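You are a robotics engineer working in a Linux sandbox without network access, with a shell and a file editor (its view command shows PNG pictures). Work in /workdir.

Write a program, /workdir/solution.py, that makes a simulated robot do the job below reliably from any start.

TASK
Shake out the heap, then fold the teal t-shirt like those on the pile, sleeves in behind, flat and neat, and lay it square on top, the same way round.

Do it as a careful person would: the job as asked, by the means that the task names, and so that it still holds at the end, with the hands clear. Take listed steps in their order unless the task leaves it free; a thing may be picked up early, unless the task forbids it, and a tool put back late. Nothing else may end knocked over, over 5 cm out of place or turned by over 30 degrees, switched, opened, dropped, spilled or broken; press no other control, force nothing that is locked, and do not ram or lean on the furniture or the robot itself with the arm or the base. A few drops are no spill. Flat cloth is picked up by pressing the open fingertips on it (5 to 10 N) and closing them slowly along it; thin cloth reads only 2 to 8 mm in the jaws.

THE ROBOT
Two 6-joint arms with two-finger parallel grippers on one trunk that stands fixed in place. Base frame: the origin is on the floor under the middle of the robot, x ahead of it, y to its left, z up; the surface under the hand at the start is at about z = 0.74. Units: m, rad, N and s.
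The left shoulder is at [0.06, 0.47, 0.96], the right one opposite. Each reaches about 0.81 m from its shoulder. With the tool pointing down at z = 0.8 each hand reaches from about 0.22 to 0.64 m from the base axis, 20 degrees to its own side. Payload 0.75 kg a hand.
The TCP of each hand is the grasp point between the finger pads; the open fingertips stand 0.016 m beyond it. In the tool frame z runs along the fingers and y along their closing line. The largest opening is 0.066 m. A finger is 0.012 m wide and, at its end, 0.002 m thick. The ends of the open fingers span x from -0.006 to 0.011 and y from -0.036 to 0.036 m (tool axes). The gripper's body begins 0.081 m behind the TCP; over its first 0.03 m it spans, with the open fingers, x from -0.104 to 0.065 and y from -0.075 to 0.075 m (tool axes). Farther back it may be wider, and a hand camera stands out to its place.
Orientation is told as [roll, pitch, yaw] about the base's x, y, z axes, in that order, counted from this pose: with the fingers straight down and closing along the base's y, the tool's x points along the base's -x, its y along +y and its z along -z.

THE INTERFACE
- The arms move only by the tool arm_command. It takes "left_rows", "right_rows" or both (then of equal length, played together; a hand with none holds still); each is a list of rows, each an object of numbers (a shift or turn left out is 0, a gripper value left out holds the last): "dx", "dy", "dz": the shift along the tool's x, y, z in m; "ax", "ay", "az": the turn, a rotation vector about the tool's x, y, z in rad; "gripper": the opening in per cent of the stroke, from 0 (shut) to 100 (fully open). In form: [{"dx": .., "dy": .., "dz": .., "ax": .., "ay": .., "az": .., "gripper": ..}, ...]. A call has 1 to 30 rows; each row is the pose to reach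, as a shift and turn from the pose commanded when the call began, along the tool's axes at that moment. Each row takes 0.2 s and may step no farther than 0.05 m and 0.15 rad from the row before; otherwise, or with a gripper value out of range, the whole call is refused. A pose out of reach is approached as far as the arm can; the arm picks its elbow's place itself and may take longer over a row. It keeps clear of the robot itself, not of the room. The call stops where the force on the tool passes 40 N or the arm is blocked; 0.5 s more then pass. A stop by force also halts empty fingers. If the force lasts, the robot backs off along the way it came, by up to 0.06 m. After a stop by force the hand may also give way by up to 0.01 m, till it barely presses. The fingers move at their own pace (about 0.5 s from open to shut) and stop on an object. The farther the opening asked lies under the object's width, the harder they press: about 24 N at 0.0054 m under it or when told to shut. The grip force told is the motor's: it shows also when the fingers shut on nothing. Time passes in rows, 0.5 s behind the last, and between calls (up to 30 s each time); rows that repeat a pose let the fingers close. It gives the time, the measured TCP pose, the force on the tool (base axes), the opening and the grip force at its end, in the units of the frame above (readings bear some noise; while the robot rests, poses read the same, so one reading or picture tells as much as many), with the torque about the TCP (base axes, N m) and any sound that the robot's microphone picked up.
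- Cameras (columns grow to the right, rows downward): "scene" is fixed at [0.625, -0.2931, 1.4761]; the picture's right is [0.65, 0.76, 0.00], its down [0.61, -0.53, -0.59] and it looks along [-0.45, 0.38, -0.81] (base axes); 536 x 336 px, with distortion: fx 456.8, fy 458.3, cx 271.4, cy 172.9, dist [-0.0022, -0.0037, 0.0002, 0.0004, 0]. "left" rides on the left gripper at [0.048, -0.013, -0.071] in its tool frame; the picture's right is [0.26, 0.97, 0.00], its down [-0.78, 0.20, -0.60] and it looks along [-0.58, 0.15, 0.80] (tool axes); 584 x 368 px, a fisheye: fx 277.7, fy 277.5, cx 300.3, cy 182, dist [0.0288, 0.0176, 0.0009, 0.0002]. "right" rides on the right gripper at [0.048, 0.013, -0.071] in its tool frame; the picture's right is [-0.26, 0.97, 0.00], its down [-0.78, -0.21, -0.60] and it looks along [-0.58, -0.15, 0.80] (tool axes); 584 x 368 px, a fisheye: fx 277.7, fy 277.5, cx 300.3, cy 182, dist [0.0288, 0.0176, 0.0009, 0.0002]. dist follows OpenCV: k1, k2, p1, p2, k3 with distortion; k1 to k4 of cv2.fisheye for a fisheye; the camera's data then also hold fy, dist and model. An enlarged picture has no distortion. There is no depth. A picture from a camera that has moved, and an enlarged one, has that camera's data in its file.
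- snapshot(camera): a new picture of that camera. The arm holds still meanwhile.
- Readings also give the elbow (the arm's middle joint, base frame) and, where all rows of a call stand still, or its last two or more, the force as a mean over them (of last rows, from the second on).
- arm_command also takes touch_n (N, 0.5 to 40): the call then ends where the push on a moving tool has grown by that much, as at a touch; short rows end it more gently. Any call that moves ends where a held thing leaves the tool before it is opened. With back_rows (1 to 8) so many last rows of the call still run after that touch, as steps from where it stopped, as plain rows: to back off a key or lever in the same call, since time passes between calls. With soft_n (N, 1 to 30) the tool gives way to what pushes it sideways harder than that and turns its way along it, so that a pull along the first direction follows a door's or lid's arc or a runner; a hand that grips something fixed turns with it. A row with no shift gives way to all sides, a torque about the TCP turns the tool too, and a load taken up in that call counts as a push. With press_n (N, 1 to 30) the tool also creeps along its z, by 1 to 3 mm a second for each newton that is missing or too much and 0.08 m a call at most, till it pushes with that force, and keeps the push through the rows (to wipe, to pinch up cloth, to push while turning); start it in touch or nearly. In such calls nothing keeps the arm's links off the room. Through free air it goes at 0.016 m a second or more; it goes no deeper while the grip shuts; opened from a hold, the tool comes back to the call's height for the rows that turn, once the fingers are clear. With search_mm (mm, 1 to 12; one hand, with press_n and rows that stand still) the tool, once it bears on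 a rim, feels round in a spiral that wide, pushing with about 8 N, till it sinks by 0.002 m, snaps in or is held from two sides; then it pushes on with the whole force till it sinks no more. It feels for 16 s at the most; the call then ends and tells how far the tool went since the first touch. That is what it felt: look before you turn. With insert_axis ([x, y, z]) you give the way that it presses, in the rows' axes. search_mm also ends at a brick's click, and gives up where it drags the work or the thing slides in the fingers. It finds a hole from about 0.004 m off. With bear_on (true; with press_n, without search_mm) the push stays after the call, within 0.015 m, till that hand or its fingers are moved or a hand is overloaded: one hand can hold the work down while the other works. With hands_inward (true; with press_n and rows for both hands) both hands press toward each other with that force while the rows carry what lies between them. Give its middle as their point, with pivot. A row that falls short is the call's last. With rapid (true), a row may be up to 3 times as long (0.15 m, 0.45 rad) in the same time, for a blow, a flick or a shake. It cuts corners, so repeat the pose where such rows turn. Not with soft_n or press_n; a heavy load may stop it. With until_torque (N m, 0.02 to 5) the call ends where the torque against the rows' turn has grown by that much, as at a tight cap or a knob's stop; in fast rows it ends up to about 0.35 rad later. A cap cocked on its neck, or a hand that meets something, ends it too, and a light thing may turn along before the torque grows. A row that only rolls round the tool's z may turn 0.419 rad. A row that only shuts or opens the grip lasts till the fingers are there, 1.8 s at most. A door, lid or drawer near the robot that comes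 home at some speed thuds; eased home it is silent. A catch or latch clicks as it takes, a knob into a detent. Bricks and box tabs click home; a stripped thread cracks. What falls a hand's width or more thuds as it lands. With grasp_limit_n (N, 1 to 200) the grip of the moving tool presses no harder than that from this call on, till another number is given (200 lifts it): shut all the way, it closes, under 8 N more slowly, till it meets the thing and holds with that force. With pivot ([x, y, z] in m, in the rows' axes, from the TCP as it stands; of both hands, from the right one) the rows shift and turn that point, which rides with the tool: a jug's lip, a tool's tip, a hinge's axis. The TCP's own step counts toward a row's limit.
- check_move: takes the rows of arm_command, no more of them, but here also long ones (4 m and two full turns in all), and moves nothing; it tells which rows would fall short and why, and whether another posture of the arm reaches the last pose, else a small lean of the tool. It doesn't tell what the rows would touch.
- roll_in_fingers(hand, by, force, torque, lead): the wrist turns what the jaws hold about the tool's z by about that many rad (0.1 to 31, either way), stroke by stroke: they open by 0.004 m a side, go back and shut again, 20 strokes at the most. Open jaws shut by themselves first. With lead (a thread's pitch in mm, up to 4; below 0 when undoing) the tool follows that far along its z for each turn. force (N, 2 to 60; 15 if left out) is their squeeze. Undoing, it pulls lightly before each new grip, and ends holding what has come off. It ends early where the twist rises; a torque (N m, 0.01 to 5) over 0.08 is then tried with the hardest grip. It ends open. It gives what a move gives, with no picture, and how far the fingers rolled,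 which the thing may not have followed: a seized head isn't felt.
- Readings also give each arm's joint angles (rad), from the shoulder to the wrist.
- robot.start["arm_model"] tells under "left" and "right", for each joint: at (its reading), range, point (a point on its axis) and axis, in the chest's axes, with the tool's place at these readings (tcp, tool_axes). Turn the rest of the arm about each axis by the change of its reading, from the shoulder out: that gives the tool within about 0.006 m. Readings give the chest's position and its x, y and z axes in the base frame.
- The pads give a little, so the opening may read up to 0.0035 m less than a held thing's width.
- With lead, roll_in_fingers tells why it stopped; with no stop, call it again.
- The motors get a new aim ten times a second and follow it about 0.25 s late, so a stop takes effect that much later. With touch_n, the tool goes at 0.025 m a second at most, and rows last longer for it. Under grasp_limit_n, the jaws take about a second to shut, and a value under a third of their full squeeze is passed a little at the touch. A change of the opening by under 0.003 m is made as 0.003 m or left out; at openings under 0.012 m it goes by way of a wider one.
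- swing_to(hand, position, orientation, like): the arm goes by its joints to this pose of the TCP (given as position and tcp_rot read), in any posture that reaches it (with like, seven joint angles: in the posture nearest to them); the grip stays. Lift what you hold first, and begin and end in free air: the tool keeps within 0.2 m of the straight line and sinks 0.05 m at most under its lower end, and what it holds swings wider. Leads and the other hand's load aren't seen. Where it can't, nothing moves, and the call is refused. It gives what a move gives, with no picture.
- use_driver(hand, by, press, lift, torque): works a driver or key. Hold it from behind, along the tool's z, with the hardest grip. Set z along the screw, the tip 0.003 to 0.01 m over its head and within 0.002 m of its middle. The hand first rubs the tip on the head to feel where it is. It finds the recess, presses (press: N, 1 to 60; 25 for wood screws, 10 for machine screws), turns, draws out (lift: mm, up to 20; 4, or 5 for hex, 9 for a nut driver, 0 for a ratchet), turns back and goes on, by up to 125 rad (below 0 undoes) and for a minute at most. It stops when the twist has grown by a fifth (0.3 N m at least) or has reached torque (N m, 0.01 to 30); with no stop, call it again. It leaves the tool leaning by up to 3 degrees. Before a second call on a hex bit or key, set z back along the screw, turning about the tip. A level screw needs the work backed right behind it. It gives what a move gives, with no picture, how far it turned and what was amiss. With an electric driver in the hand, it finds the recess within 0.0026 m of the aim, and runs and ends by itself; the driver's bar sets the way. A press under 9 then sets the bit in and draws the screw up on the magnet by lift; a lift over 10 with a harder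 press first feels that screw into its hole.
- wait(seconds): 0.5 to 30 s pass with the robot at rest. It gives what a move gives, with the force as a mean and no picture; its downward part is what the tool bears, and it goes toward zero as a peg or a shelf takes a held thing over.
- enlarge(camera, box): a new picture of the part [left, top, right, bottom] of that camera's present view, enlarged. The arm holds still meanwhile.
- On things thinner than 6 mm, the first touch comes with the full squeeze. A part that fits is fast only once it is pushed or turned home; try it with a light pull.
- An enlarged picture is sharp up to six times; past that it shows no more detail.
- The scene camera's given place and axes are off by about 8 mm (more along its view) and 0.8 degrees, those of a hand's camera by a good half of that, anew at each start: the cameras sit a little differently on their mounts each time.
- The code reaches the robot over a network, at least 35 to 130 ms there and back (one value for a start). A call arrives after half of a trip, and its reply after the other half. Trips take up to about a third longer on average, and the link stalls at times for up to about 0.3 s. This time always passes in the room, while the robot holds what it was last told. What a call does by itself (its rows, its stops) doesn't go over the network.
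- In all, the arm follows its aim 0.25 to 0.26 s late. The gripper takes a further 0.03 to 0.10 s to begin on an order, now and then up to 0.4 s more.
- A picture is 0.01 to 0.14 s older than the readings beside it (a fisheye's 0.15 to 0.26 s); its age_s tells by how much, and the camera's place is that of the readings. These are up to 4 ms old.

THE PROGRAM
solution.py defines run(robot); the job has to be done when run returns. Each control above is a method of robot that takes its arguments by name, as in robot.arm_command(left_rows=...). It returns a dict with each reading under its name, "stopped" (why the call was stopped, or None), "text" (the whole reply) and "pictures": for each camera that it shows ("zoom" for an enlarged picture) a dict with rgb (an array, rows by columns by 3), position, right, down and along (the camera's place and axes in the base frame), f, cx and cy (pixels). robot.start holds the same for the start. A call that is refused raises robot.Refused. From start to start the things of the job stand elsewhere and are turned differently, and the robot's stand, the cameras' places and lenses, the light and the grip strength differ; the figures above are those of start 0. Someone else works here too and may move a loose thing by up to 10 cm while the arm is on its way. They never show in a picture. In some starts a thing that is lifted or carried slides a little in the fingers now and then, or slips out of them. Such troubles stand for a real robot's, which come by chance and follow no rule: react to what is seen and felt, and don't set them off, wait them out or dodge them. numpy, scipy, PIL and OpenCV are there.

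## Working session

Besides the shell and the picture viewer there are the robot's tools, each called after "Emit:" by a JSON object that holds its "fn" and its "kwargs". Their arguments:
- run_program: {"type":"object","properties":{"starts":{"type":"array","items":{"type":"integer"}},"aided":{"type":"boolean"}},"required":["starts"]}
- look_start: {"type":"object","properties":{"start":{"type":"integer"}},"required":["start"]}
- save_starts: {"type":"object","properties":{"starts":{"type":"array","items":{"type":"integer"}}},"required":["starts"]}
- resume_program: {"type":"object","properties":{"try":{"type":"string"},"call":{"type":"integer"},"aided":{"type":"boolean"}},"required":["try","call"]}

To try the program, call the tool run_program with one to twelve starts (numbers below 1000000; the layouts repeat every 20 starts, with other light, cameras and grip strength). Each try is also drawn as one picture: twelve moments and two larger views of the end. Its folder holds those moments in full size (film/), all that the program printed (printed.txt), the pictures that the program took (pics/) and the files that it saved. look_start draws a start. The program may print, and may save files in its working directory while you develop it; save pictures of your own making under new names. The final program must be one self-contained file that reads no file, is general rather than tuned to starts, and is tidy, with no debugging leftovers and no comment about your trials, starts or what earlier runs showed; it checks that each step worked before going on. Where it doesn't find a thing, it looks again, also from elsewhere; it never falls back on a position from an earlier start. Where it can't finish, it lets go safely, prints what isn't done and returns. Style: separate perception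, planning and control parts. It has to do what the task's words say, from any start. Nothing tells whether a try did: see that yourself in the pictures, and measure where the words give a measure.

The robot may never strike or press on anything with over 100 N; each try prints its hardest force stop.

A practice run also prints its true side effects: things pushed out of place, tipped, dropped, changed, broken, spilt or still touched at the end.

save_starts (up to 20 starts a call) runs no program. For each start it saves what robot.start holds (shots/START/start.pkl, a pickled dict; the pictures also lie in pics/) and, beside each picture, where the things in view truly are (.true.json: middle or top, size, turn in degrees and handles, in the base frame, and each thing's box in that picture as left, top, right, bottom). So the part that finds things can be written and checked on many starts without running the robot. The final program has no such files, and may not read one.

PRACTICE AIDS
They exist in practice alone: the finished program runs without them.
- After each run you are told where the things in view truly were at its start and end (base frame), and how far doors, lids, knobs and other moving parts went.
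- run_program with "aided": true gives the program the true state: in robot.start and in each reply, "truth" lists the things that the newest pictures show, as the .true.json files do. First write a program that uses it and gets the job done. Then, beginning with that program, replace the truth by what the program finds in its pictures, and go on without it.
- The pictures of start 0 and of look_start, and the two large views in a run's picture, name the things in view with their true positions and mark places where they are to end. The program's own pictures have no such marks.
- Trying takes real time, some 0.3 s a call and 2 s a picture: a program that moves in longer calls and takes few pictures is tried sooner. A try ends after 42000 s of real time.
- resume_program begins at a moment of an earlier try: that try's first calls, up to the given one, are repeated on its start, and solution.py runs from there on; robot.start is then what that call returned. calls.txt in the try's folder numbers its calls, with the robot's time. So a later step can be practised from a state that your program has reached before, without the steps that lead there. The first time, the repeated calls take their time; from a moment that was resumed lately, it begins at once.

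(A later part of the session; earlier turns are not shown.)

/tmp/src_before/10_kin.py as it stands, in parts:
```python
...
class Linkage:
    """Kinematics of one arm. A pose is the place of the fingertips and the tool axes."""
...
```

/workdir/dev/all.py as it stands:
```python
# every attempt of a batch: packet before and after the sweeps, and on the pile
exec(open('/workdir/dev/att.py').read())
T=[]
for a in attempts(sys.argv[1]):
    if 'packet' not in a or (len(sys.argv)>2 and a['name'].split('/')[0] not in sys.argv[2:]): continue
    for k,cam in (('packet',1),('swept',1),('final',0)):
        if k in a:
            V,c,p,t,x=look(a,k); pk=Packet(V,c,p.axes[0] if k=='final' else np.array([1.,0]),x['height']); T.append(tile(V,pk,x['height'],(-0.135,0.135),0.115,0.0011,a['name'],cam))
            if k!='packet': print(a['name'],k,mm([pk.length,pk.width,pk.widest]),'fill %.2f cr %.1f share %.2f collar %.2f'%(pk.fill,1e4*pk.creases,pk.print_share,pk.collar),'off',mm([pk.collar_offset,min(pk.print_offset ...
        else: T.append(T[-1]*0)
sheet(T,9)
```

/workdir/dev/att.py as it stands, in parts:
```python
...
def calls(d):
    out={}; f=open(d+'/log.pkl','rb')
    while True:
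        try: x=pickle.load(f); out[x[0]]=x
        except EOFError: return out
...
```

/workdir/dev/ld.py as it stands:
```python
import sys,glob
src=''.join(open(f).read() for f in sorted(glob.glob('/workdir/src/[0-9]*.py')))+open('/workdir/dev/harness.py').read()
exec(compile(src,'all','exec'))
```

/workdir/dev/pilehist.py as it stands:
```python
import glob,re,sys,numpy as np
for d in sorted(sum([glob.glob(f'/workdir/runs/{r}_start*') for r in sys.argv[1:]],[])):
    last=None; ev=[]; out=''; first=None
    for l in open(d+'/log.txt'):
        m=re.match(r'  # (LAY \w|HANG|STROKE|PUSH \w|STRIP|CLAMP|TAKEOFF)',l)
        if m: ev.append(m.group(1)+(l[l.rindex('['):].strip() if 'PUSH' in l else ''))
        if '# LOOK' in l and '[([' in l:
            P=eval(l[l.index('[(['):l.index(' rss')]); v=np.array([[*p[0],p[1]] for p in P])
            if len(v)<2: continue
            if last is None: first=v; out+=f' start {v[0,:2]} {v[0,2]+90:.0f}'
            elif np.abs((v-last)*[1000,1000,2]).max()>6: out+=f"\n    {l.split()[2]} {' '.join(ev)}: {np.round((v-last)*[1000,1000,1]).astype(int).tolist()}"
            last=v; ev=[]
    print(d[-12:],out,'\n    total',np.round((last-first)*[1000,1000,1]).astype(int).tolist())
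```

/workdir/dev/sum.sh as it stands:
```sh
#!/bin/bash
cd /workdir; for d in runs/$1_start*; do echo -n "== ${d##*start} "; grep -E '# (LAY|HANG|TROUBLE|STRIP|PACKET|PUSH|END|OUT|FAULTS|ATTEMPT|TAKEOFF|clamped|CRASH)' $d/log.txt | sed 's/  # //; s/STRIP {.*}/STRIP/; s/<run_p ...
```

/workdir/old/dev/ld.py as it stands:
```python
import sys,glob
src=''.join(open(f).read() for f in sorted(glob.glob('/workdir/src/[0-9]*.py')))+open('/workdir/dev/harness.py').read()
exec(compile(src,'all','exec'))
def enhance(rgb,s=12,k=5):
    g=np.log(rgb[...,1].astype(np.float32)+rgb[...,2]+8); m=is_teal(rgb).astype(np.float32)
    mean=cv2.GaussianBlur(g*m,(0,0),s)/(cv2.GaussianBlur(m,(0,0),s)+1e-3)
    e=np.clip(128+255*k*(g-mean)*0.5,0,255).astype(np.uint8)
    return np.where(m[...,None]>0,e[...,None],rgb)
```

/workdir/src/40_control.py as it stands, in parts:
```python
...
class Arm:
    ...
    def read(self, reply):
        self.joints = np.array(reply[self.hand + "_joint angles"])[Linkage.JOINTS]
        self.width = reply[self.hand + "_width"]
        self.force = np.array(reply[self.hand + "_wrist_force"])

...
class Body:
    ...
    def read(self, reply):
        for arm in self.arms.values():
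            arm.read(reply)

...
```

```bash
cd /workdir; dev/sum.sh 061 | cut -c1-220; python3 dev/all.py 061 | cut -c1-200
```

```text
== 120 A H H e s s h STRIP [0.179, 0.164, 0.147] 0.428 
   PACKET [0.503, -0.074, 17.493, 0.189, 0.177] fill 0.951 out 0.008 print 0.003 overprint 0.127 collar [0.532, 0.014] crease 17.7 share 0.69 wmax 0.191 overhang 0.386 FAULTS [] P clamped True [0.0081, 0.0064] 
   PACKET [0.436, 0.204, 16.595, 0.222, 0.179] fill 0.961 out 0.002 print 0.003 overprint 0.134 collar [0.594, 0.01] crease 0.2 share 1.012 wmax 0.183 overhang 0.008 P FAULTS [] END 393.4 
== 121 A H H e s s h STRIP [0.172, 0.166, 0.158] 0.42 
   PACKET [0.506, -0.066, 10.172, 0.185, 0.173] fill 0.969 out 0.012 print 0.001 overprint 0.115 collar [0.535, 0.039] crease 15.3 share 0.59 wmax 0.189 overhang 0.336 FAULTS ['it is not square'] A H H H e h s h s h STRI
   PACKET [0.494, -0.057, 9.712, 0.173, 0.178] fill 0.983 out 0.009 print 0.008 overprint 0.112 collar [0.298, 0.018] crease 14.6 share 0.448 wmax 0.192 overhang 0.321 FAULTS [] P P clamped True [0.0066, 0.0066] 
   PACKET [0.451, 0.183, 9.473, 0.226, 0.18] fill 0.967 out 0.004 print 0.006 overprint 0.137 collar [0.726, 0.003] crease 0.6 share 0.946 wmax 0.186 overhang 0.006 P P FAULTS [] END 877.7 
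== 122 A H H e h s h STRIP [0.175, 0.155, 0.153] 0.422 
   PACKET [0.51, -0.042, 4.032, 0.186, 0.175] fill 0.944 out 0.011 print 0.009 overprint 0.123 collar [0.308, 0.007] crease 14.7 share 0.422 wmax 0.19 overhang 0.334 FAULTS [] P P P P P P TROUBLE the pile is out of reach
   PACKET [0.495, -0.045, 7.607, 0.183, 0.181] fill 0.952 out 0.007 print 0.003 overprint 0.114 collar [0.309, 0.013] crease 18.4 share 0.614 wmax 0.189 overhang 0.324 FAULTS [] P clamped True [0.0074, 0.0086] 
   PACKET [0.467, 0.22, -17.77, 0.222, 0.183] fill 0.969 out 0.003 print 0.004 overprint 0.137 collar [0.64, 0.0] crease 0.5 share 1.012 wmax 0.188 overhang 0.005 P FAULTS [] END 864.5 
== 123 A H H e s s h TROUBLE the cloth could not be pinched h s h STRIP [0.174, 0.167, 0.167] 0.426 
   PACKET [0.503, -0.084, 12.588, 0.184, 0.181] fill 0.957 out 0.012 print 0.005 overprint 0.117 collar [0.388, 0.039] crease 15.8 share 0.553 wmax 0.195 overhang 0.324 FAULTS [] P clamped False [0.0073, 0.0036] 
   PACKET [0.525, -0.072, 20.117, 0.22, 0.178] fill 0.954 out 0.006 print 0.007 overprint 0.134 collar [0.727, 0.008] crease 0.9 share 0.961 wmax 0.189 overhang 0.31 clamped True [0.0084, 0.0044] 
   PACKET [0.409, 0.207, 24.239, 0.225, 0.184] fill 0.919 out 0.004 print 0.003 overprint 0.139 collar [0.783, 0.009] crease 2.7 share 1.001 wmax 0.191 overhang 0.009 P FAULTS ['it is not square'] A 
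   PACKET [0.472, 0.231, 24.155, 0.231, 0.183] fill 0.91 out 0.004 print 0.003 overprint 0.139 collar [0.786, 0.01] crease 2.4 share 1.008 wmax 0.19 overhang 0.011 TAKEOFF H H e h s h STRIP [0.189, 0.168, 0.161] 0.424 FA
   PACKET [0.529, -0.073, 12.259, 0.231, 0.173] fill 0.982 out 0.012 print 0.004 overprint 0.131 collar [0.542, 0.001] crease 0.9 share 0.962 wmax 0.189 overhang 0.327 clamped True [0.0078, 0.0063] 
   PACKET [0.418, 0.197, 27.533, 0.245, 0.163] fill 0.951 out 0.02 print 0.001 overprint 0.125 collar [0.678, 0.001] crease 4.9 share 0.83 wmax 0.188 overhang 0.023 P FAULTS ["it is not of the pile's size", 'it is not sm
   PACKET [0.476, 0.218, 26.623, 0.248, 0.163] fill 0.954 out 0.02 print 0.001 overprint 0.125 collar [0.539, 0.002] crease 5.8 share 0.844 wmax 0.189 overhang 0.024 TAKEOFF H H e H H OUT OF TIME END 1038.2 
== 124 A H H e s s s h STRIP [0.184, 0.174, 0.158] 0.426 
   PACKET [0.502, -0.046, 10.568, 0.172, 0.183] fill 0.983 out 0.004 print 0.002 overprint 0.11 collar [0.404, 0.028] crease 15.4 share 0.426 wmax 0.19 overhang 0.346 FAULTS [] P P clamped False [0.0082, 0.0038] 
   PACKET [0.529, -0.038, 12.567, 0.231, 0.18] fill 0.954 out 0.005 print 0.001 overprint 0.139 collar [0.534, 0.004] crease 0.2 share 1.01 wmax 0.187 overhang 0.302 clamped True [0.0105, 0.0067] 
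   PACKET [0.396, 0.223, 20.825, 0.223, 0.18] fill 0.939 out 0.004 print 0.006 overprint 0.137 collar [0.666, 0.011] crease 0.3 share 0.97 wmax 0.189 overhang 0.009 P P FAULTS [] END 492.2 
== 125 A H H e s h STRIP [0.18, 0.176, 0.166] 0.425 
   PACKET [0.497, -0.051, 15.17, 0.185, 0.184] fill 0.962 out 0.007 print 0.005 overprint 0.127 collar [0.365, 0.003] crease 15.5 share 0.561 wmax 0.196 overhang 0.361 FAULTS [] P P clamped True [0.0061, 0.0065] 
   PACKET [0.437, 0.206, -0.486, 0.217, 0.186] fill 0.956 out 0.004 print 0.0 overprint 0.137 collar [0.541, 0.005] crease 0.7 share 0.918 wmax 0.194 overhang 0.015 P P FAULTS [] END 410.3 
== 126 A H s H H e h TROUBLE the cloth is not in the fingers H H e TROUBLE an arm does not reach where it is to go e h s h STRIP [0.181, 0.17, 0.166] 0.422 
   PACKET [0.51, -0.041, 8.974, 0.196, 0.179] fill 0.923 out 0.012 print 0.0 overprint 0.122 collar [0.283, 0.005] crease 14.3 share 0.731 wmax 0.198 overhang 0.353 FAULTS [] P P clamped True [0.0067, 0.0067] 
   PACKET [0.42, 0.224, -2.846, 0.219, 0.188] fill 0.953 out 0.004 print 0.006 overprint 0.138 collar [0.732, 0.013] crease 0.9 share 0.971 wmax 0.195 overhang 0.005 P P FAULTS [] END 574.1 
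== 130 A H H e s s s h STRIP [0.182, 0.167, 0.153] 0.428 
   PACKET [0.5, -0.057, 14.886, 0.177, 0.178] fill 0.99 out 0.014 print 0.009 overprint 0.105 collar [0.304, 0.039] crease 12.1 share 0.708 wmax 0.197 overhang 0.349 FAULTS [] P P P clamped True [0.0088, 0.0075] 
   PACKET [0.38, 0.203, 32.945, 0.223, 0.174] fill 0.939 out 0.007 print 0.004 overprint 0.138 collar [0.819, 0.008] crease 0.1 share 0.992 wmax 0.185 overhang 0.012 P P FAULTS [] END 447.4 
== 131 A H H e h s s h TROUBLE the cloth could not be pinched h STRIP [0.177, 0.171, 0.152] 0.424 
   PACKET [0.511, -0.045, 6.611, 0.186, 0.176] fill 0.95 out 0.006 print 0.001 overprint 0.116 collar [0.415, 0.039] crease 10.8 share 0.522 wmax 0.187 overhang 0.367 FAULTS [] P clamped False [0.0065, 0.0037] 
   PACKET [0.528, -0.045, 5.758, 0.226, 0.172] fill 0.965 out 0.008 print 0.004 overprint 0.135 collar [0.489, 0.005] crease 0.5 share 0.887 wmax 0.185 overhang 0.283 clamped True [0.0071, 0.0054] 
   PACKET [0.43, 0.206, 13.388, 0.224, 0.173] fill 0.983 out 0.009 print 0.005 overprint 0.132 collar [0.499, 0.002] crease 1.0 share 0.956 wmax 0.19 overhang 0.008 P FAULTS [] END 467.0 
== 137 A H H e s s h STRIP [0.174, 0.17, 0.163] 0.411 
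   PACKET [0.493, -0.01, 0.023, 0.172, 0.186] fill 0.969 out 0.005 print 0.009 overprint 0.105 collar [0.497, 0.038] crease 12.8 share 0.659 wmax 0.193 overhang 0.317 FAULTS [] P P clamped True [0.0071, 0.0064] 
   PACKET [0.421, 0.238, -7.851, 0.212, 0.183] fill 0.971 out 0.01 print 0.0 overprint 0.137 collar [0.802, 0.003] crease 0.3 share 0.955 wmax 0.197 overhang 0.006 P P FAULTS [] END 431.3 
== 138 A H H e h s h s s h STRIP [0.175, 0.17, 0.166] 0.43 
   PACKET [0.492, -0.039, 9.162, 0.182, 0.175] fill 0.975 out 0.013 print 0.007 overprint 0.12 collar [0.365, 0.04] crease 18.5 share 0.516 wmax 0.191 overhang 0.337 FAULTS [] P P P clamped True [0.0088, 0.0078] 
   PACKET [0.382, 0.208, 29.903, 0.223, 0.18] fill 0.956 out 0.003 print 0.004 overprint 0.139 collar [0.578, 0.003] crease 0.2 share 1.003 wmax 0.185 overhang 0.012 P P FAULTS [] END 591.6 
== 139 A H H e h s h s h H H e s h STRIP [0.182, 0.172, 0.157] 0.428 
   PACKET [0.504, -0.04, 4.213, 0.18, 0.18] fill 0.968 out 0.008 print 0.006 overprint 0.115 collar [0.274, 0.01] crease 12.8 share 0.618 wmax 0.195 overhang 0.349 FAULTS [] P P clamped True [0.0078, 0.0087] 
   PACKET [0.451, 0.196, -1.555, 0.219, 0.182] fill 0.96 out 0.003 print 0.0 overprint 0.141 collar [0.691, 0.005] crease 1.0 share 0.953 wmax 0.187 overhang 0.007 P P FAULTS [] END 625.8 
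120/0 swept  218  178  184 fill 0.95 cr 0.5 share 0.99 collar 0.56 off    7    4 out    4 cuffs   47  -26 neck  102   -5 0.778 [0.0032, 0.0049]
120/0 final  222  180  184 fill 0.96 cr 0.2 share 1.02 collar 0.64 off   13    4 out    2 cuffs   61  -14 neck  110    8 0.81 
121/0 swept  225  174  184 fill 0.92 cr 0.4 share 0.82 collar 0.70 off    2    1 out    6 cuffs   54  -16 neck   92   -1 0.781 [0.0039, 0.0047]
121/1 swept  225  174  184 fill 0.97 cr 0.9 share 0.92 collar 0.43 off   14    8 out    6 cuffs   41   -6 neck  101   -2 0.775 [0.0062, 0.0047]
121/1 final  228  178  185 fill 0.96 cr 0.6 share 0.96 collar 0.68 off    3    7 out    5 cuffs   42   -9 neck  106    0 0.816 
122/0 swept  232  173  179 fill 0.96 cr 0.5 share 0.96 collar 0.53 off    3   11 out    3 cuffs   47    5 neck  104    8 0.775 [0.0047, 0.0062]
122/1 swept  223  177  185 fill 0.96 cr 0.1 share 0.96 collar 0.72 off    6    4 out    4 cuffs   43  -27 neck   99   -6 0.781 [0.0055, 0.0082]
122/1 final  222  183  188 fill 0.97 cr 0.4 share 1.02 collar 0.59 off    4    4 out    3 cuffs   41  -28 neck  100   -5 0.815 
123/0 swept  225  181  190 fill 0.93 cr 1.8 share 0.93 collar 0.71 off    7    8 out    6 cuffs   54   -5 neck  106   -4 0.777 [0.0029, 0.0046]
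123/0 final  232  183  191 fill 0.91 cr 2.5 share 1.01 collar 0.79 off   10    3 out    4 cuffs   62   -6 neck   99   16 0.812 
123/1 swept  233  178  184 fill 0.97 cr 0.3 share 0.94 collar 0.62 off   14    9 out    4 cuffs   49   -8 neck  116  -12 0.776 [0.0042, 0.0061]
123/1 final  248  163  189 fill 0.96 cr 6.0 share 0.84 collar 0.57 off    2    1 out   20 cuffs   56   20 neck  102    9 0.817 
124/0 swept  229  181  187 fill 0.96 cr 0.2 share 0.96 collar 0.56 off    2    2 out    4 cuffs   34  -24 neck  106   -8 0.773 [0.0036, 0.0032]
124/0 final  224  181  189 fill 0.93 cr 0.4 share 0.97 collar 0.64 off   12    6 out    5 cuffs   42  -18 neck   79   -1 0.811 
125/0 swept  220  183  193 fill 0.96 cr 1.1 share 0.95 collar 0.53 off    6    6 out    6 cuffs   37   57 neck  112    3 0.777 [0.0023, 0.0038]
125/0 final  218  182  190 fill 0.96 cr 0.8 share 0.88 collar 0.67 off    0    1 out    5 cuffs   23   62 neck  114    6 0.82 
126/0 swept  224  180  189 fill 0.93 cr 0.1 share 0.94 collar 0.52 off    1    0 out    5 cuffs   46   36 neck   97   12 0.779 [0.0043, 0.003]
126/0 final  222  189  199 fill 0.95 cr 0.8 share 0.98 collar 0.73 off   11    7 out    6 cuffs   45   43 neck   91   11 0.818 
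130/0 swept  222  176  181 fill 0.96 cr 0.6 share 0.96 collar 0.82 off    2    9 out    3 cuffs   21    8 neck  106  -15 0.776 [0.0048, 0.0043]
130/0 final  231  172  185 fill 0.94 cr 0.2 share 1.01 collar 0.67 off   12    4 out    9 cuffs   31   18 neck  101    2 0.815 
131/0 swept  225  174  185 fill 0.97 cr 0.4 share 0.90 collar 0.46 off    5    3 out    6 cuffs   43  -30 neck  109  -19 0.776 [0.0048, 0.0037]
131/0 final  225  172  190 fill 0.99 cr 1.2 share 0.96 collar 0.43 off    0    6 out   10 cuffs   52  -19 neck  115  -15 0.814 
137/0 swept  220  182  192 fill 0.94 cr 0.1 share 0.96 collar 0.62 off    8    5 out    5 cuffs   40  -15 neck  105  -15 0.78 [0.0035, 0.0037]
137/0 final  213  185  195 fill 0.96 cr 0.2 share 0.96 collar 0.73 off    5    0 out    7 cuffs   41   -4 neck  108    0 0.817 
138/0 swept  222  176  180 fill 0.97 cr 0.2 share 0.98 collar 0.61 off    0    6 out    3 cuffs   47   -4 neck  109    6 0.774 [0.0036, 0.0086]
138/0 final  235  178  184 fill 0.95 cr 0.1 share 1.00 collar 0.67 off    7    4 out    3 cuffs   51   -7 neck  112   17 0.813 
139/0 swept  219  179  189 fill 0.96 cr 1.1 share 0.98 collar 0.67 off    0    6 out    5 cuffs   53  -28 neck  106    3 0.773 [0.0043, 0.0036]
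139/0 final  221  183  189 fill 0.96 cr 1.1 share 0.96 collar 0.69 off   10    2 out    4 cuffs   58  -26 neck  105    8 0.813 
```

View /workdir/m.png

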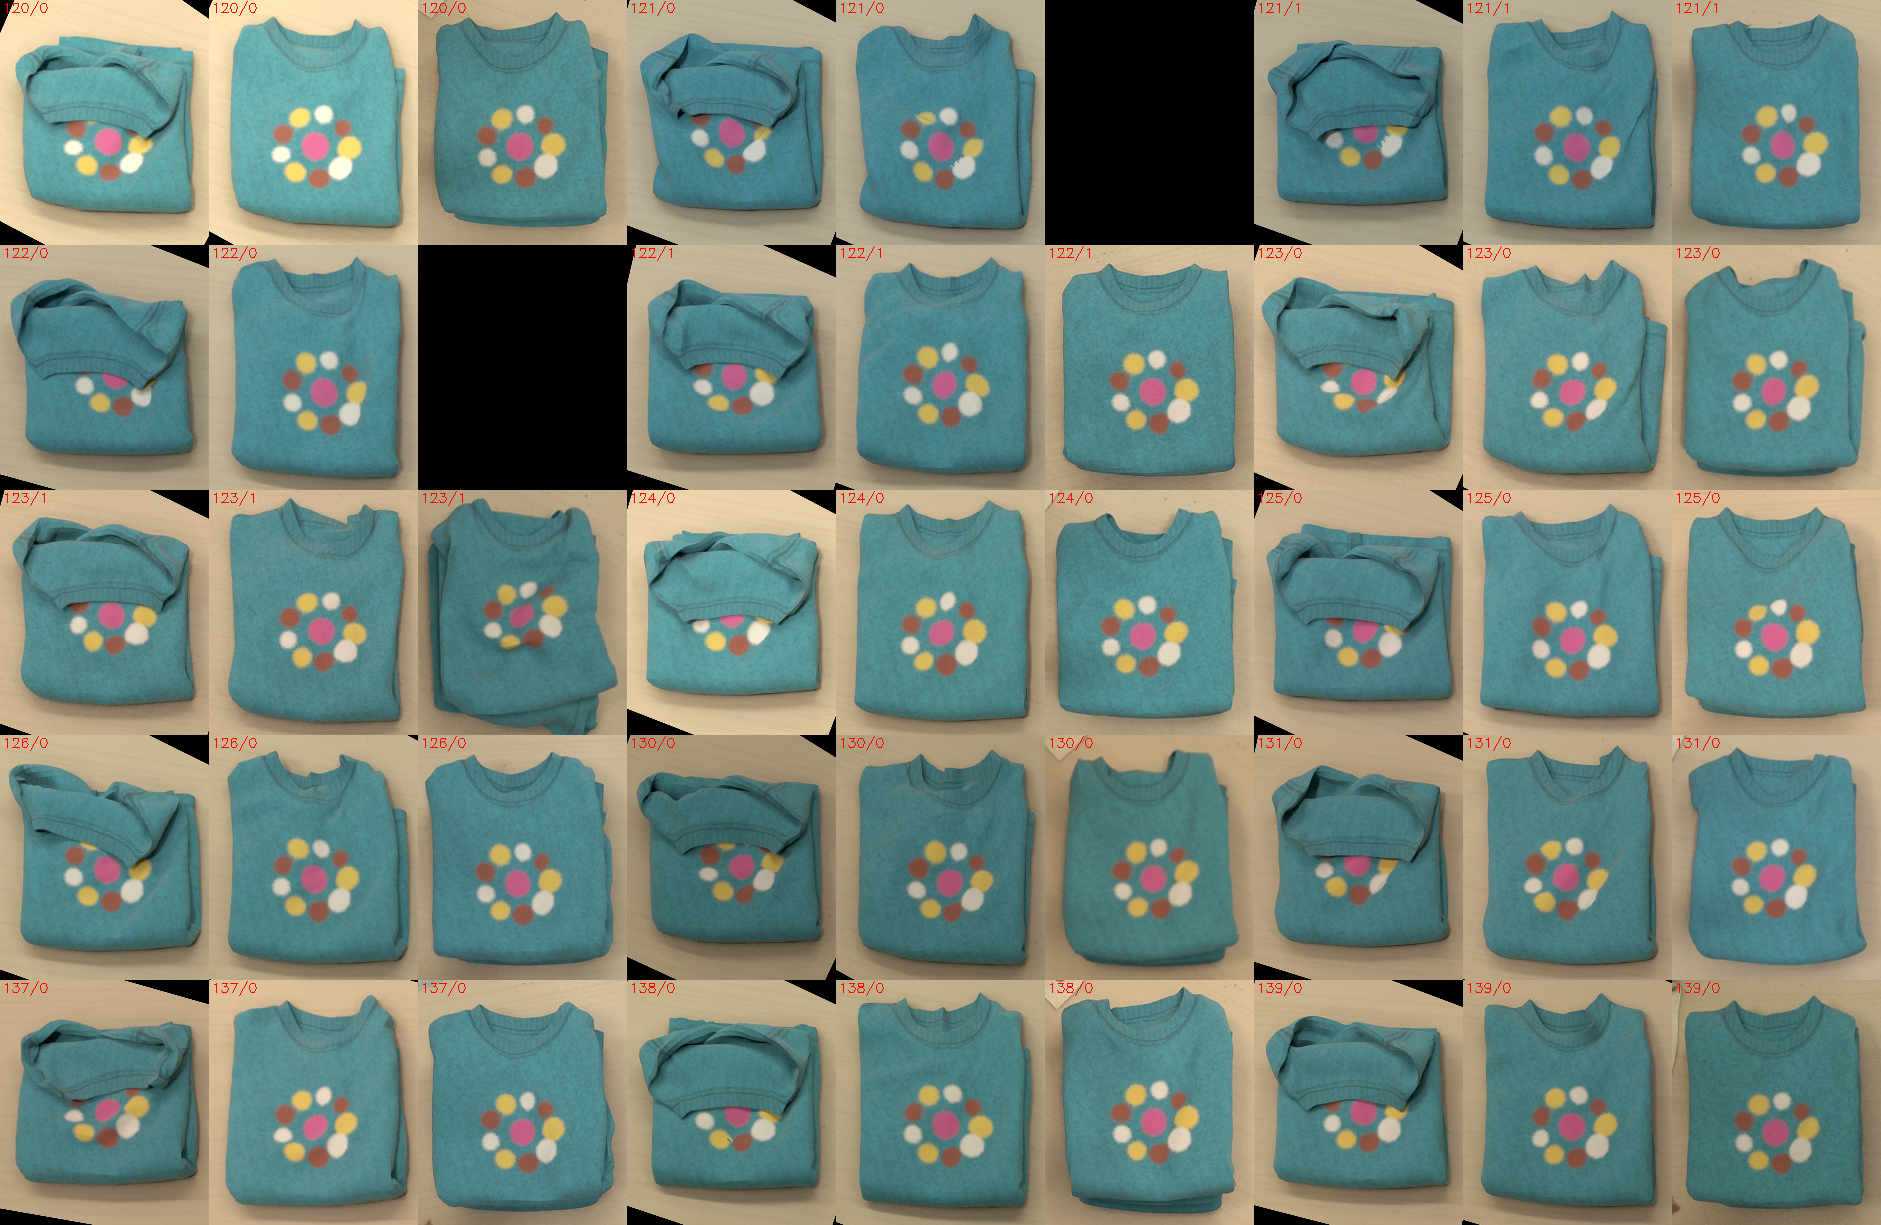

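```bash
cd /workdir && grep -n -E "# (PUSH|LOOK|TROUBLE|ATTEMPT)" runs/061_start122/log.txt | sed -n '1,3p;15,36p' | sed 's/truth \[[^]]*\]\]//' | cut -c1-190; echo; grep -n -B8 "does not reach" runs/061_start126/log.txt | cut -c1-420
```

```text
42:  # ATTEMPT (0.0, False)
48:  # LOOK 44 area 0.0265 pile [0.486, 0.266, -17.184, 0.213, 0.174, 0.034]  [([0.479, 0.263], -107.0), ([0.489, 0.265], -109.0)] rss 219
66:  # LOOK 58 area 0.0569 pile [0.485, 0.266, -17.101, 0.213, 0.174, 0.034]  [([0.479, 0.263], -107.0), ([0.489, 0.265], -109.0)] rss 219
306:  # LOOK 247 area 0.0307 pile [0.483, 0.271, -16.277, 0.213, 0.174, 0.034]  [([0.477, 0.269], -106.0), ([0.489, 0.265], -109.0)] rss 219
316:  # LOOK 255 area 0.0343 pile [0.482, 0.271, -16.345, 0.213, 0.174, 0.034]  [([0.477, 0.269], -106.0), ([0.489, 0.265], -109.0)] rss 219
326:  # LOOK 263 area 0.0385 pile [0.482, 0.272, -16.337, 0.213, 0.174, 0.034]  [([0.477, 0.269], -106.0), ([0.489, 0.265], -109.0)] rss 219
329:  # PUSH left [-0.028, -0.096, -0.995] [0.516, 0.389] [0.495, 0.317] [-0.015, -0.053]
342:  # LOOK 275 area 0.0386 pile [0.474, 0.233, -16.334, 0.213, 0.174, 0.034]  [([0.468, 0.23], -106.0), ([0.483, 0.23], -108.0)] rss 219
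344:  # PUSH left [-0.028, -0.096, -0.995] [0.509, 0.35] [0.498, 0.312] [-0.006, -0.019]
356:  # LOOK 286 area 0.0386 pile [0.473, 0.229, -16.019, 0.213, 0.174, 0.034]  [([0.467, 0.226], -106.0), ([0.482, 0.226], -108.0)] rss 219
358:  # PUSH left [-0.028, -0.096, -0.995] [0.507, 0.347] [0.498, 0.314] [-0.004, -0.014]
370:  # LOOK 297 area 0.0386 pile [0.473, 0.228, -16.19, 0.213, 0.174, 0.034]  [([0.467, 0.226], -106.0), ([0.482, 0.226], -108.0)] rss 219
372:  # PUSH left [-0.028, -0.096, -0.995] [0.507, 0.346] [0.497, 0.312] [-0.004, -0.014]
384:  # LOOK 308 area 0.0385 pile [0.473, 0.228, -15.845, 0.213, 0.174, 0.034]  [([0.466, 0.225], -106.0), ([0.481, 0.225], -107.0)] rss 219
386:  # PUSH left [-0.027, -0.096, -0.995] [0.506, 0.346] [0.497, 0.312] [-0.004, -0.014]
398:  # LOOK 319 area 0.0384 pile [0.472, 0.226, -16.214, 0.213, 0.174, 0.034]  [([0.466, 0.224], -106.0), ([0.481, 0.224], -107.0)] rss 219
400:  # PUSH left [-0.028, -0.096, -0.995] [0.507, 0.344] [0.497, 0.311] [-0.004, -0.014]
412:  # LOOK 330 area 0.0386 pile [0.472, 0.227, -16.065, 0.213, 0.174, 0.034]  [([0.466, 0.224], -106.0), ([0.481, 0.224], -108.0)] rss 219
414:  # TROUBLE <run_path>.Trouble: the pile is out of reach
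422:  # LOOK 337 area 0.0298 pile [0.472, 0.227, -16.065, 0.213, 0.174, 0.034]  [([0.466, 0.224], -106.0), ([0.481, 0.224], -108.0)] rss 219
424:  # PUSH left [0.12, 0.418, -0.9] [0.438, 0.109] [0.455, 0.168] [0.011, 0.04]
437:  # LOOK 349 area 0.03 pile [0.484, 0.267, -16.065, 0.213, 0.174, 0.034]  [([0.473, 0.251], -104.0), ([0.488, 0.243], -105.0)] rss 219
439:  # ATTEMPT (0.00125, False)
445:  # LOOK 354 area 0.0412 pile [0.479, 0.253, -14.09, 0.213, 0.174, 0.034]  [([0.473, 0.251], -104.0), ([0.488, 0.243], -105.0)] rss 219
463:  # LOOK 368 area 0.0353 pile [0.479, 0.253, -13.987, 0.213, 0.174, 0.034]  [([0.473, 0.251], -104.0), ([0.488, 0.243], -105.0)] rss 219

202-164 snapshot t=236.9 real=1 camera=right 
203-165 enlarge t=236.9 real=1 camera=left box=[235, 93, 318, 215] 4.59 times; it has an f, cx and cy of its own
204-166 enlarge t=236.9 real=1 camera=right box=[254, 191, 371, 368] 2.76 times; it has an f, cx and cy of its own
205-  # LOOK 166 area 0.0541 pile [0.471, 0.289, -3.477, 0.212, 0.174, 0.034] truth [0.39, 0.8, [0.447, -0.147, 0.743]] [([0.469, 0.288], -93.0), ([0.479, 0.288], -96.0)] rss 219
206-  # SHIRT flat False hem False yoke False up False smooth False sleeves [0.0, 0.0] score 0.59 [0.436, 0.446, 0.265, -0.186, 0.33, -0.7] [0.448, -0.462] met [0.0, 0.524, 0.964] 0.0 0.397 [0.076, -0.186, 2.917] hemc [[0.415, -0.5], [0.5, -0.232]]
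207-  # LAY ends {'left': [0.392, -0.1], 'right': [0.416, -0.503]} [0.059, 0.0, 1.0, 0.55, -0.115] [-0.744, 0.208]
208-167 arm_command t=240.3 real=2 rapid=True | l n=8 [0.2971, -0.1518, 0.8181] F=[-3.2, 4.5, -1.0] w=0.0327 | r n=8 [0.4206, -0.4954, 0.8129] F=[0.3, -0.1, 1.4] w=0.0324 stops so far: 1
209-168 arm_command t=241.4 real=7  | l n=3 [0.2978, -0.1505, 0.7753] F=[0.9, -0.3, 1.4] w=0.0327 | r n=3 [0.4202, -0.4953, 0.7605] F=[-1.7, 0.4, 9.6] w=0.0327 left hand out of reach, approached as far as the arm can: row 3 (row 3: joint 2 at its end (1 is at the shoulder); short by 0.02 m and 0.0 rad) ; stops so far: 1
210:  # TROUBLE <run_path>.Trouble: an arm does not reach where it is to go
```

```bash
cd /workdir && cat dev/place2.py | head -40; python3 dev/place2.py 061; python3 dev/pilehist.py 061 | cut -c1-260
```

```text
exec(open('/workdir/dev/att.py').read())
S=[]
for a in attempts(*sys.argv[1:]):
    if not a['piles']: continue
    V,c,p,t0,x=look(a,'last_packet'); pk=c.as_block(np.array([1.,0])); V,c1,p1,t1,x=look(a,a['piles'][0]); F=Frame(p.world([-0.003,0]),p.angle); b1=c1.as_block(p.axes[0])
    def rel(t,F):
        K=F.local(np.array(t['corners'])[:,:2]); K=np.array([K[np.argmax(K@w)] for w in ([1,1],[1,-1],[-1,-1],[-1,1])])
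        return np.array([*F.local(t['neck'][:2]),K[:2,1].mean(),*K[2:].mean(0),*F.local(t['centre'][:2])])
    r0,r1=rel(t0,pk),rel(t1,F); row=[*r0,*(r1-r0),*F.local(b1.origin),np.degrees(b1.angle-F.angle)/1000,np.degrees(p.angle)/1000,np.degrees(pk.angle)/1000]; S.append(row); print(a['name'],mm(row[:7]),'|',mm(row[7:14]),'|',mm(row[14:]))
print('     neckx necky shy foldx foldy cx cy | change | block x y ang, pile ang, packet ang'); 
for f in (np.median,np.std): row=f(S,0); print('    ',mm(row[:7]),'|',mm(row[7:14]),'|',mm(row[14:]))
120/0  102   -5   -1 -105   -7  -12   -6 |    9   18   15   10    3   11    8 |    4    4    2   15   19
121/1  101   -3   -5 -115   -3  -15   -3 |    8    3    4    9   -3    8   -2 |    5   -1    0   10   13
122/1   99   -6   -2 -111    4  -15    1 |    5   -3   -5    2   -7    1   -6 |    3   -1   -1  -17   11
123/0  112    1   18  -92    2   -1    4 |  -11   16    9   -3    9   -1   10 |    4    4   -2   26   20
123/1  124    3   14 -105    0   -5    6 |  -27    4   11  -26  -14   -5   -8 |   -4   -3    2   26   12
124/0  107   -8    0 -110    1  -12   -5 |  -26   15   12    9    8    6   14 |    5    9    0   21   13
125/0  112    3   10  -99   -2   -4   -2 |    0    4    1    7   -9   -4  -11 |    2   -6    3   -4   16
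126/0   97   12   19 -107    7  -12    5 |   -5   -4   -5   -1   -2    0   -1 |    2    0    0   -3   11
130/0  106  -15   -2 -100   -3   -4   -5 |   -1   16    2   10   -4    7    6 |   10    2    0   33   18
131/0  112  -13    1 -104   -1  -11   -7 |    3    0    4    5  -14    4    2 |    1   -1    1   12    6
137/0  105  -15   15 -102   -5  -10   -3 |    3   11   -1    6   -1    5    4 |    0    0    1   -9   -1
138/0  109    6    7 -107    5   -5    3 |    3   16   14    9   -9    5    2 |    7    2    3   27   11
139/0  106    4    7 -103    1   -6    1 |    3   -3   -7    4    2    3   -1 |    5   -2   -2    1    6
     neckx necky shy foldx foldy cx cy | change | block x y ang, pile ang, packet ang
      106   -3    7 -105    0  -10   -2 |    3    4    4    6   -3    4    2 |    4    0    0   12   12
        7    8    8    6    4    4    4 |   11    8    7    9    7    5    7 |    3    3    2   15    6
061_start120  start [0.411 0.292] 15
    244 PUSH l[0.027, -0.102]: [[27, -96, 0], [26, -95, 1]]
    284 PUSH l[-0.025, 0.096]: [[-28, 97, 3], [-25, 86, 4]] 
    total [[-1, 0, 2], [2, -10, 4]]
061_start121  start [0.454 0.253] 8
    534 PUSH l[0.012, -0.079]: [[13, -70, -1], [14, -69, -1]]
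    545 PUSH l[-0.015, -0.002]: [[-23, -6, 2], [-20, -4, 2]]
    583 PUSH l[0.021, 0.003]: [[16, 1, -1], [8, 1, 0]]
    596 PUSH l[-0.011, 0.074]: [[-13, 77, 2], [-11, 64, 2]] 
    total [[-7, 3, 2], [-9, -8, 3]]
061_start122  start [0.479 0.263] -17
    209 STROKE STROKE: [[-2, 6, 1], [0, 0, 0]]
    275 PUSH l[-0.015, -0.053]: [[-9, -39, 0], [-6, -35, 1]]
    349 PUSH l[0.011, 0.04]: [[7, 27, 2], [7, 19, 3]]
    590 PUSH l[-0.011, -0.044]: [[-14, -33, -3], [-11, -27, -2]]
    629 PUSH l[0.014, 0.046]: [[10, 35, 3], [10, 33, 2]] 
    total [[-11, -5, 1], [-3, -16, 4]]
061_start123  start [0.475 0.243] 25
    354 PUSH l[-0.064, -0.028]: [[-65, -34, 2], [-65, -35, 2]]
    406 PUSH l[0.065, 0.031]: [[67, 26, 0], [56, 24, 0]]
    634 PUSH l[-0.05, -0.024]: [[-53, -25, -1], [-46, -23, 2]]
    683 PUSH l[0.054, 0.026]: [[58, 22, 0], [50, 20, 1]] 
    total [[7, -11, 1], [-5, -14, 5]]
061_start124  start [0.432 0.277] 19
    278 PUSH l[0.017, -0.047]: [[16, -45, 0], [16, -44, 1]]
    290 PUSH l[-0.043, -0.015]: [[-48, -20, 2], [-48, -21, 2]]
    340 PUSH l[0.049, 0.019]: [[47, 11, -2], [36, 10, -1]]
    352 PUSH l[-0.019, 0.053]: [[-19, 48, 2], [-13, 37, 2]] 
    total [[-4, -6, 2], [-9, -18, 4]]
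061_start125  start [0.475 0.277] -4
    247 PUSH l[-0.006, -0.075]: [[-1, -67, -1], [0, -67, 0]]
    258 PUSH l[-0.015, 0.001]: [[-29, 0, 1], [-26, 1, 2]]
    297 PUSH l[0.025, -0.002]: [[18, -5, -2], [8, -2, 0]]
    310 PUSH l[0.007, 0.073]: [[7, 69, 0], [7, 63, 1]] 
    total [[-6, -2, -1], [-11, -4, 3]]
061_start126  start [0.469 0.288] -3
    367 PUSH l[-0.007, -0.08]: [[-1, -65, -1], [-1, -63, 0]]
    379 PUSH l[-0.04, 0.004]: [[-51, -3, 2], [-46, 0, 2]]
    418 PUSH l[0.047, -0.002]: [[46, -5, 0], [32, -2, 0]]
    430 PUSH l[0.004, 0.07]: [[1, 67, 2], [2, 63, 3]] 
    total [[-4, -3, 2], [-12, -2, 5]]
061_start130  start [0.453 0.283] 31
    259 PUSH l[0.013, -0.021]: [[12, -18, 0], [11, -17, 0]]
    270 PUSH l[0.01, -0.017]: [[9, -14, -1], [9, -14, 0]]
    284 PUSH l[-0.086, -0.051]: [[-92, -56, 3], [-92, -55, 2]]
    326 PUSH l[0.089, 0.058]: [[90, 53, -3], [82, 48, -2]]
    338 PUSH l[-0.021, 0.034]: [[-26, 36, 2], [-18, 26, 2]] 
    total [[-6, 1, 1], [-8, -12, 2]]
061_start131  start [0.416 0.291] 13
    294 PUSH l[0.022, -0.093]: [[20, -89, -2], [21, -88, 0]]
    346 PUSH l[-0.019, 0.088]: [[-19, 87, 2], [-16, 79, 3]] 
    total [[1, -2, 0], [5, -9, 3]]
061_start137  start [0.476 0.297] -9
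    264 PUSH l[-0.011, -0.074]: [[-9, -64, 0], [-8, -63, 0]]
    275 PUSH l[-0.025, 0.004]: [[-39, 3, 0], [-36, 2, 1]]
    313 PUSH l[0.038, -0.006]: [[34, -8, -1], [22, -5, 0]]
    326 PUSH l[0.014, 0.07]: [[13, 67, 0], [12, 63, 0]] 
    total [[-1, -2, -1], [-10, -3, 1]]
061_start138  start [0.454 0.284] 25
    323 PUSH l[0.013, -0.027]: [[11, -21, 0], [11, -20, 1]]
    334 PUSH l[0.006, -0.014]: [[5, -9, 0], [5, -9, 0]]
    347 PUSH l[-0.087, -0.039]: [[-90, -47, 2], [-91, -48, 2]]
    389 PUSH l[0.09, 0.046]: [[93, 43, -2], [79, 38, 0]]
    400 PUSH l[-0.016, 0.036]: [[-22, 37, 2], [-14, 25, 1]] 
    total [[-3, 3, 2], [-10, -14, 4]]
061_start139  start [0.475 0.304] 0
    382 PUSH l[-0.001, -0.11]: [[4, -105, -1], [5, -104, -1]]
    393 PUSH l[-0.015, 0.0]: [[-27, -2, 2], [-24, 0, 2]]
    420 CLAMP: [[3, -7, 1], [3, -5, 1]]
    431 PUSH l[0.024, 0.0]: [[16, -1, 0], [7, 0, 0]]
    445 PUSH l[-0.002, 0.105]: [[-1, 113, 1], [2, 104, 3]] 
    total [[-5, -2, 3], [-7, -5, 5]]
```

```bash
cd /workdir && sed -n '160,225p' runs/061_start126/log.txt | grep -v -E "snapshot|enlarge|SHIRT" | cut -c1-250 | sed 's/arm_command//; s/stops so far: 1//' | tail -42; cat > /tmp/q.py <<'EOF'
exec(open('/workdir/dev/att.py').read())
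C=calls('/workdir/runs/061_start126')
for n in range(128,174):
    if C[n][1]=='arm_command' and 'left_rows' in C[n][2]: print(n,np.array(C[n][3]['left_joint angles'])[Linkage.JOINTS],C[n][3]['left_position'])
EOF
python3 /tmp/q.py
```

```text
  # HANG [[0.518, -0.094], [0.357, -0.137], [0.3, 0.127]]
137  t=197.2 real=2 rapid=True | r n=7 [0.5254, -0.0867, 0.8247] F=[-4.4, -3.3, -0.4] w=0.0329 
138  t=198.5 real=9  | r n=3 [0.5246, -0.0877, 0.7615] F=[0.9, 0.4, 2.8] w=0.0329 
139  t=199.3 real=14  | r n=1 [0.5261, -0.0865, 0.7609] F=[2.7, 1.3, 9.6] w=0.0329 
140  t=200.9 real=27 grasp_limit_n=25 | r n=1 [0.5233, -0.0825, 0.7608] F=[2.8, 3.3, 8.9] w=0.003 
  # pinched [([0.527, -0.083, 0.743], [2.8, 3.3, 8.9], 0.003)]
141  t=203.3 real=36 rapid=True | r n=9 [0.4123, -0.1096, 1.3973] F=[0.8, 0.4, -0.7] w=0.003 
142  t=206.0 real=34 rapid=True | r n=8 [0.4077, -0.1109, 1.4016] F=[-1.8, -3.1, -5.1] w=0.0027 
143  t=209.6 real=51 rapid=True | r n=15 [0.4206, -0.4903, 0.7832] F=[1.2, -0.6, 0.9] w=0.003 
144  t=210.3 real=13  | r n=1 [0.4218, -0.4935, 0.7602] F=[-0.5, 0.7, 6.5] w=0.003 
145  t=211.9 real=22  | r n=4 [0.4208, -0.498, 0.7591] F=[-0.3, 0.3, 8.2] w=0.0359 
146  t=213.0 real=15  | r n=3 [0.4237, -0.4974, 0.8387] F=[-1.2, 0.3, -1.4] w=0.0359 
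147  t=215.6 real=2 rapid=True | l n=10 [0.2547, 0.176, 1.3959] F=[1.6, -1.5, 2.4] w=0.0659 | r n=10 [0.2511, -0.2071, 1.3946] F=[-0.2, -0.1, -2.8] w=0.0659 
  # LOOK 151 area 0.0518 pile [0.471, 0.289, -3.128, 0.212, 0.174, 0.034] truth [0.37, 0.796, [0.411, -0.448, 0.742]] [([0.469, 0.288], -93.0), ([0.479, 0.288], -96.0)] rss 219
  # HANG [[0.437, -0.117], [0.303, -0.112], [0.326, -0.326]]
152  t=218.6 real=2 rapid=True | r n=7 [0.4366, -0.1117, 0.8192] F=[1.0, 0.6, 1.4] w=0.0327 
153  t=219.8 real=4  | r n=3 [0.4385, -0.1103, 0.7619] F=[0.1, 0.0, 0.8] w=0.0327 
154  t=220.5 real=9  | r n=1 [0.4398, -0.1092, 0.7594] F=[-1.6, -0.7, 6.1] w=0.0327 
155  t=222.2 real=24 grasp_limit_n=25 | r n=1 [0.4422, -0.1096, 0.7592] F=[0.2, 0.1, 9.4] w=0.003 
  # pinched [([0.446, -0.109, 0.742], [0.2, 0.1, 9.4], 0.003)]
156  t=224.6 real=32 rapid=True | r n=9 [0.4129, -0.1077, 1.3984] F=[0.5, 1.9, -0.6] w=0.0027 
157  t=227.4 real=24 rapid=True | r n=8 [0.4126, -0.1096, 1.4044] F=[-0.9, -3.2, -4.2] w=0.0027 
158  t=231.0 real=35 rapid=True | r n=15 [0.4244, -0.4927, 0.7809] F=[-0.2, -0.5, 0.9] w=0.0027 
159  t=231.7 real=8  | r n=1 [0.4242, -0.4944, 0.7605] F=[-0.8, 1.1, 10.3] w=0.0027 
160  t=233.1 real=16  | r n=4 [0.425, -0.4989, 0.7599] F=[0.4, -1.3, 9.9] w=0.0354 
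161  t=234.3 real=14  | r n=3 [0.4207, -0.4977, 0.8369] F=[-1.0, 0.3, -2.3] w=0.0354 
162  t=236.9 real=3 rapid=True | l n=10 [0.2546, 0.1761, 1.396] F=[0.5, -1.0, 1.9] w=0.0659 | r n=10 [0.2543, -0.1997, 1.393] F=[0.3, 0.0, -3.2] w=0.0656 
  # LOOK 166 area 0.0541 pile [0.471, 0.289, -3.477, 0.212, 0.174, 0.034] truth [0.39, 0.8, [0.447, -0.147, 0.743]] [([0.469, 0.288], -93.0), ([0.479, 0.288], -96.0)] rss 219
  # LAY ends {'left': [0.392, -0.1], 'right': [0.416, -0.503]} [0.059, 0.0, 1.0, 0.55, -0.115] [-0.744, 0.208]
167  t=240.3 real=2 rapid=True | l n=8 [0.2971, -0.1518, 0.8181] F=[-3.2, 4.5, -1.0] w=0.0327 | r n=8 [0.4206, -0.4954, 0.8129] F=[0.3, -0.1, 1.4] w=0.0324 
168  t=241.4 real=7  | l n=3 [0.2978, -0.1505, 0.7753] F=[0.9, -0.3, 1.4] w=0.0327 | r n=3 [0.4202, -0.4953, 0.7605] F=[-1.7, 0.4, 9.6] w=0.0327 left hand out of reach, approached as far as the arm can: row 3 (row 3: joint 2 at its end (1 
  # TROUBLE <run_path>.Trouble: an arm does not reach where it is to go
169  t=242.4 real=15  | l n=1 [0.2986, -0.1493, 0.7731] F=[0.3, -1.5, 0.2] w=0.0397 | r n=1 [0.4203, -0.4965, 0.7604] F=[-0.8, 0.2, 10.8] w=0.0397 
170  t=243.7 real=17  | l n=3 [0.2954, -0.1439, 0.8475] F=[2.0, -6.5, -1.2] w=0.0397 | r n=3 [0.417, -0.4956, 0.8383] F=[-0.3, 0.0, -1.7] w=0.0397 
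171  t=246.3 real=2 rapid=True | l n=10 [0.2823, 0.2041, 1.4068] F=[-0.7, -0.2, -1.9] w=0.0659 | r n=10 [0.2452, -0.2072, 1.3872] F=[0.5, -1.1, -2.5] w=0.0656 
  # LOOK 175 area 0.0538 pile [0.471, 0.288, -3.506, 0.212, 0.174, 0.034] truth [0.39, 0.8, [0.447, -0.147, 0.743]] [([0.469, 0.288], -93.0), ([0.479, 0.288], -96.0)] rss 219
  # LAY ends {'left': [0.396, -0.1], 'right': [0.414, -0.501]} [0.043, 0.0, 1.0, 0.55, -0.115] [-0.738, 0.213]
176  t=249.6 real=2 rapid=True | l n=8 [0.384, -0.096, 0.8137] F=[-3.4, 4.2, -0.4] w=0.0327 | r n=8 [0.4166, -0.4935, 0.8184] F=[0.6, 0.3, 0.7] w=0.0327 
177  t=250.9 real=13  | l n=3 [0.3888, -0.1002, 0.7594] F=[-3.5, 5.2, 9.1] w=0.0329 | r n=3 [0.4125, -0.4951, 0.7599] F=[-1.3, 0.5, 10.3] w=0.0327 
178  t=252.7 real=36 grasp_limit_n=25 | l n=1 [0.3924, -0.101, 0.7593] F=[0.6, -0.1, 9.8] w=0.003 | r n=1 [0.4136, -0.4946, 0.76] F=[-1.0, 0.3, 10.0] w=0.0043 
  # pinched [([0.396, -0.112, 0.746], [0.6, -0.1, 9.8], 0.003), ([0.417, -0.496, 0.743], [-1.0, 0.3, 10.0], 0.0043)]
179  t=255.1 real=41 rapid=True | l n=9 [0.417, 0.0942, 1.1931] F=[2.5, -2.9, 2.0] w=0.003 | r n=9 [0.4232, -0.3139, 1.2016] F=[-1.6, -0.4, -2.1] w=0.0043 
128 [ 0.791  0.094  1.028  0.087  1.176 -1.169] [0.4052, 0.0986, 1.2506]
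130 [ 0.901  0.101  1.038  0.143  1.164 -1.171] [0.3558, 0.0541, 1.246]
131 [ 1.086  0.113  0.866 -0.019  1.114 -0.981] [0.3032, 0.0158, 1.3186]
132 [ 0.55  -0.173  0.948  0.845  1.511  2.173] [0.2546, 0.1758, 1.3959]
147 [ 0.548 -0.173  0.948  0.846  1.511  2.173] [0.2547, 0.176, 1.3959]
162 [ 0.548 -0.173  0.948  0.846  1.511  2.173] [0.2546, 0.1761, 1.396]
167 [ 1.213  1.201  0.391 -0.026  1.222  0.382] [0.2971, -0.1518, 0.8181]
168 [ 1.213  1.229  0.478 -0.031  1.105  0.394] [0.2978, -0.1505, 0.7753]
169 [ 1.213  1.229  0.485 -0.038  1.101  0.398] [0.2986, -0.1493, 0.7731]
170 [ 1.213  1.014  0.675 -0.033  1.079  0.394] [0.2954, -0.1439, 0.8475]
171 [ 0.457 -0.131  0.81   0.778  1.588  2.225] [0.2823, 0.2041, 1.4068]
```

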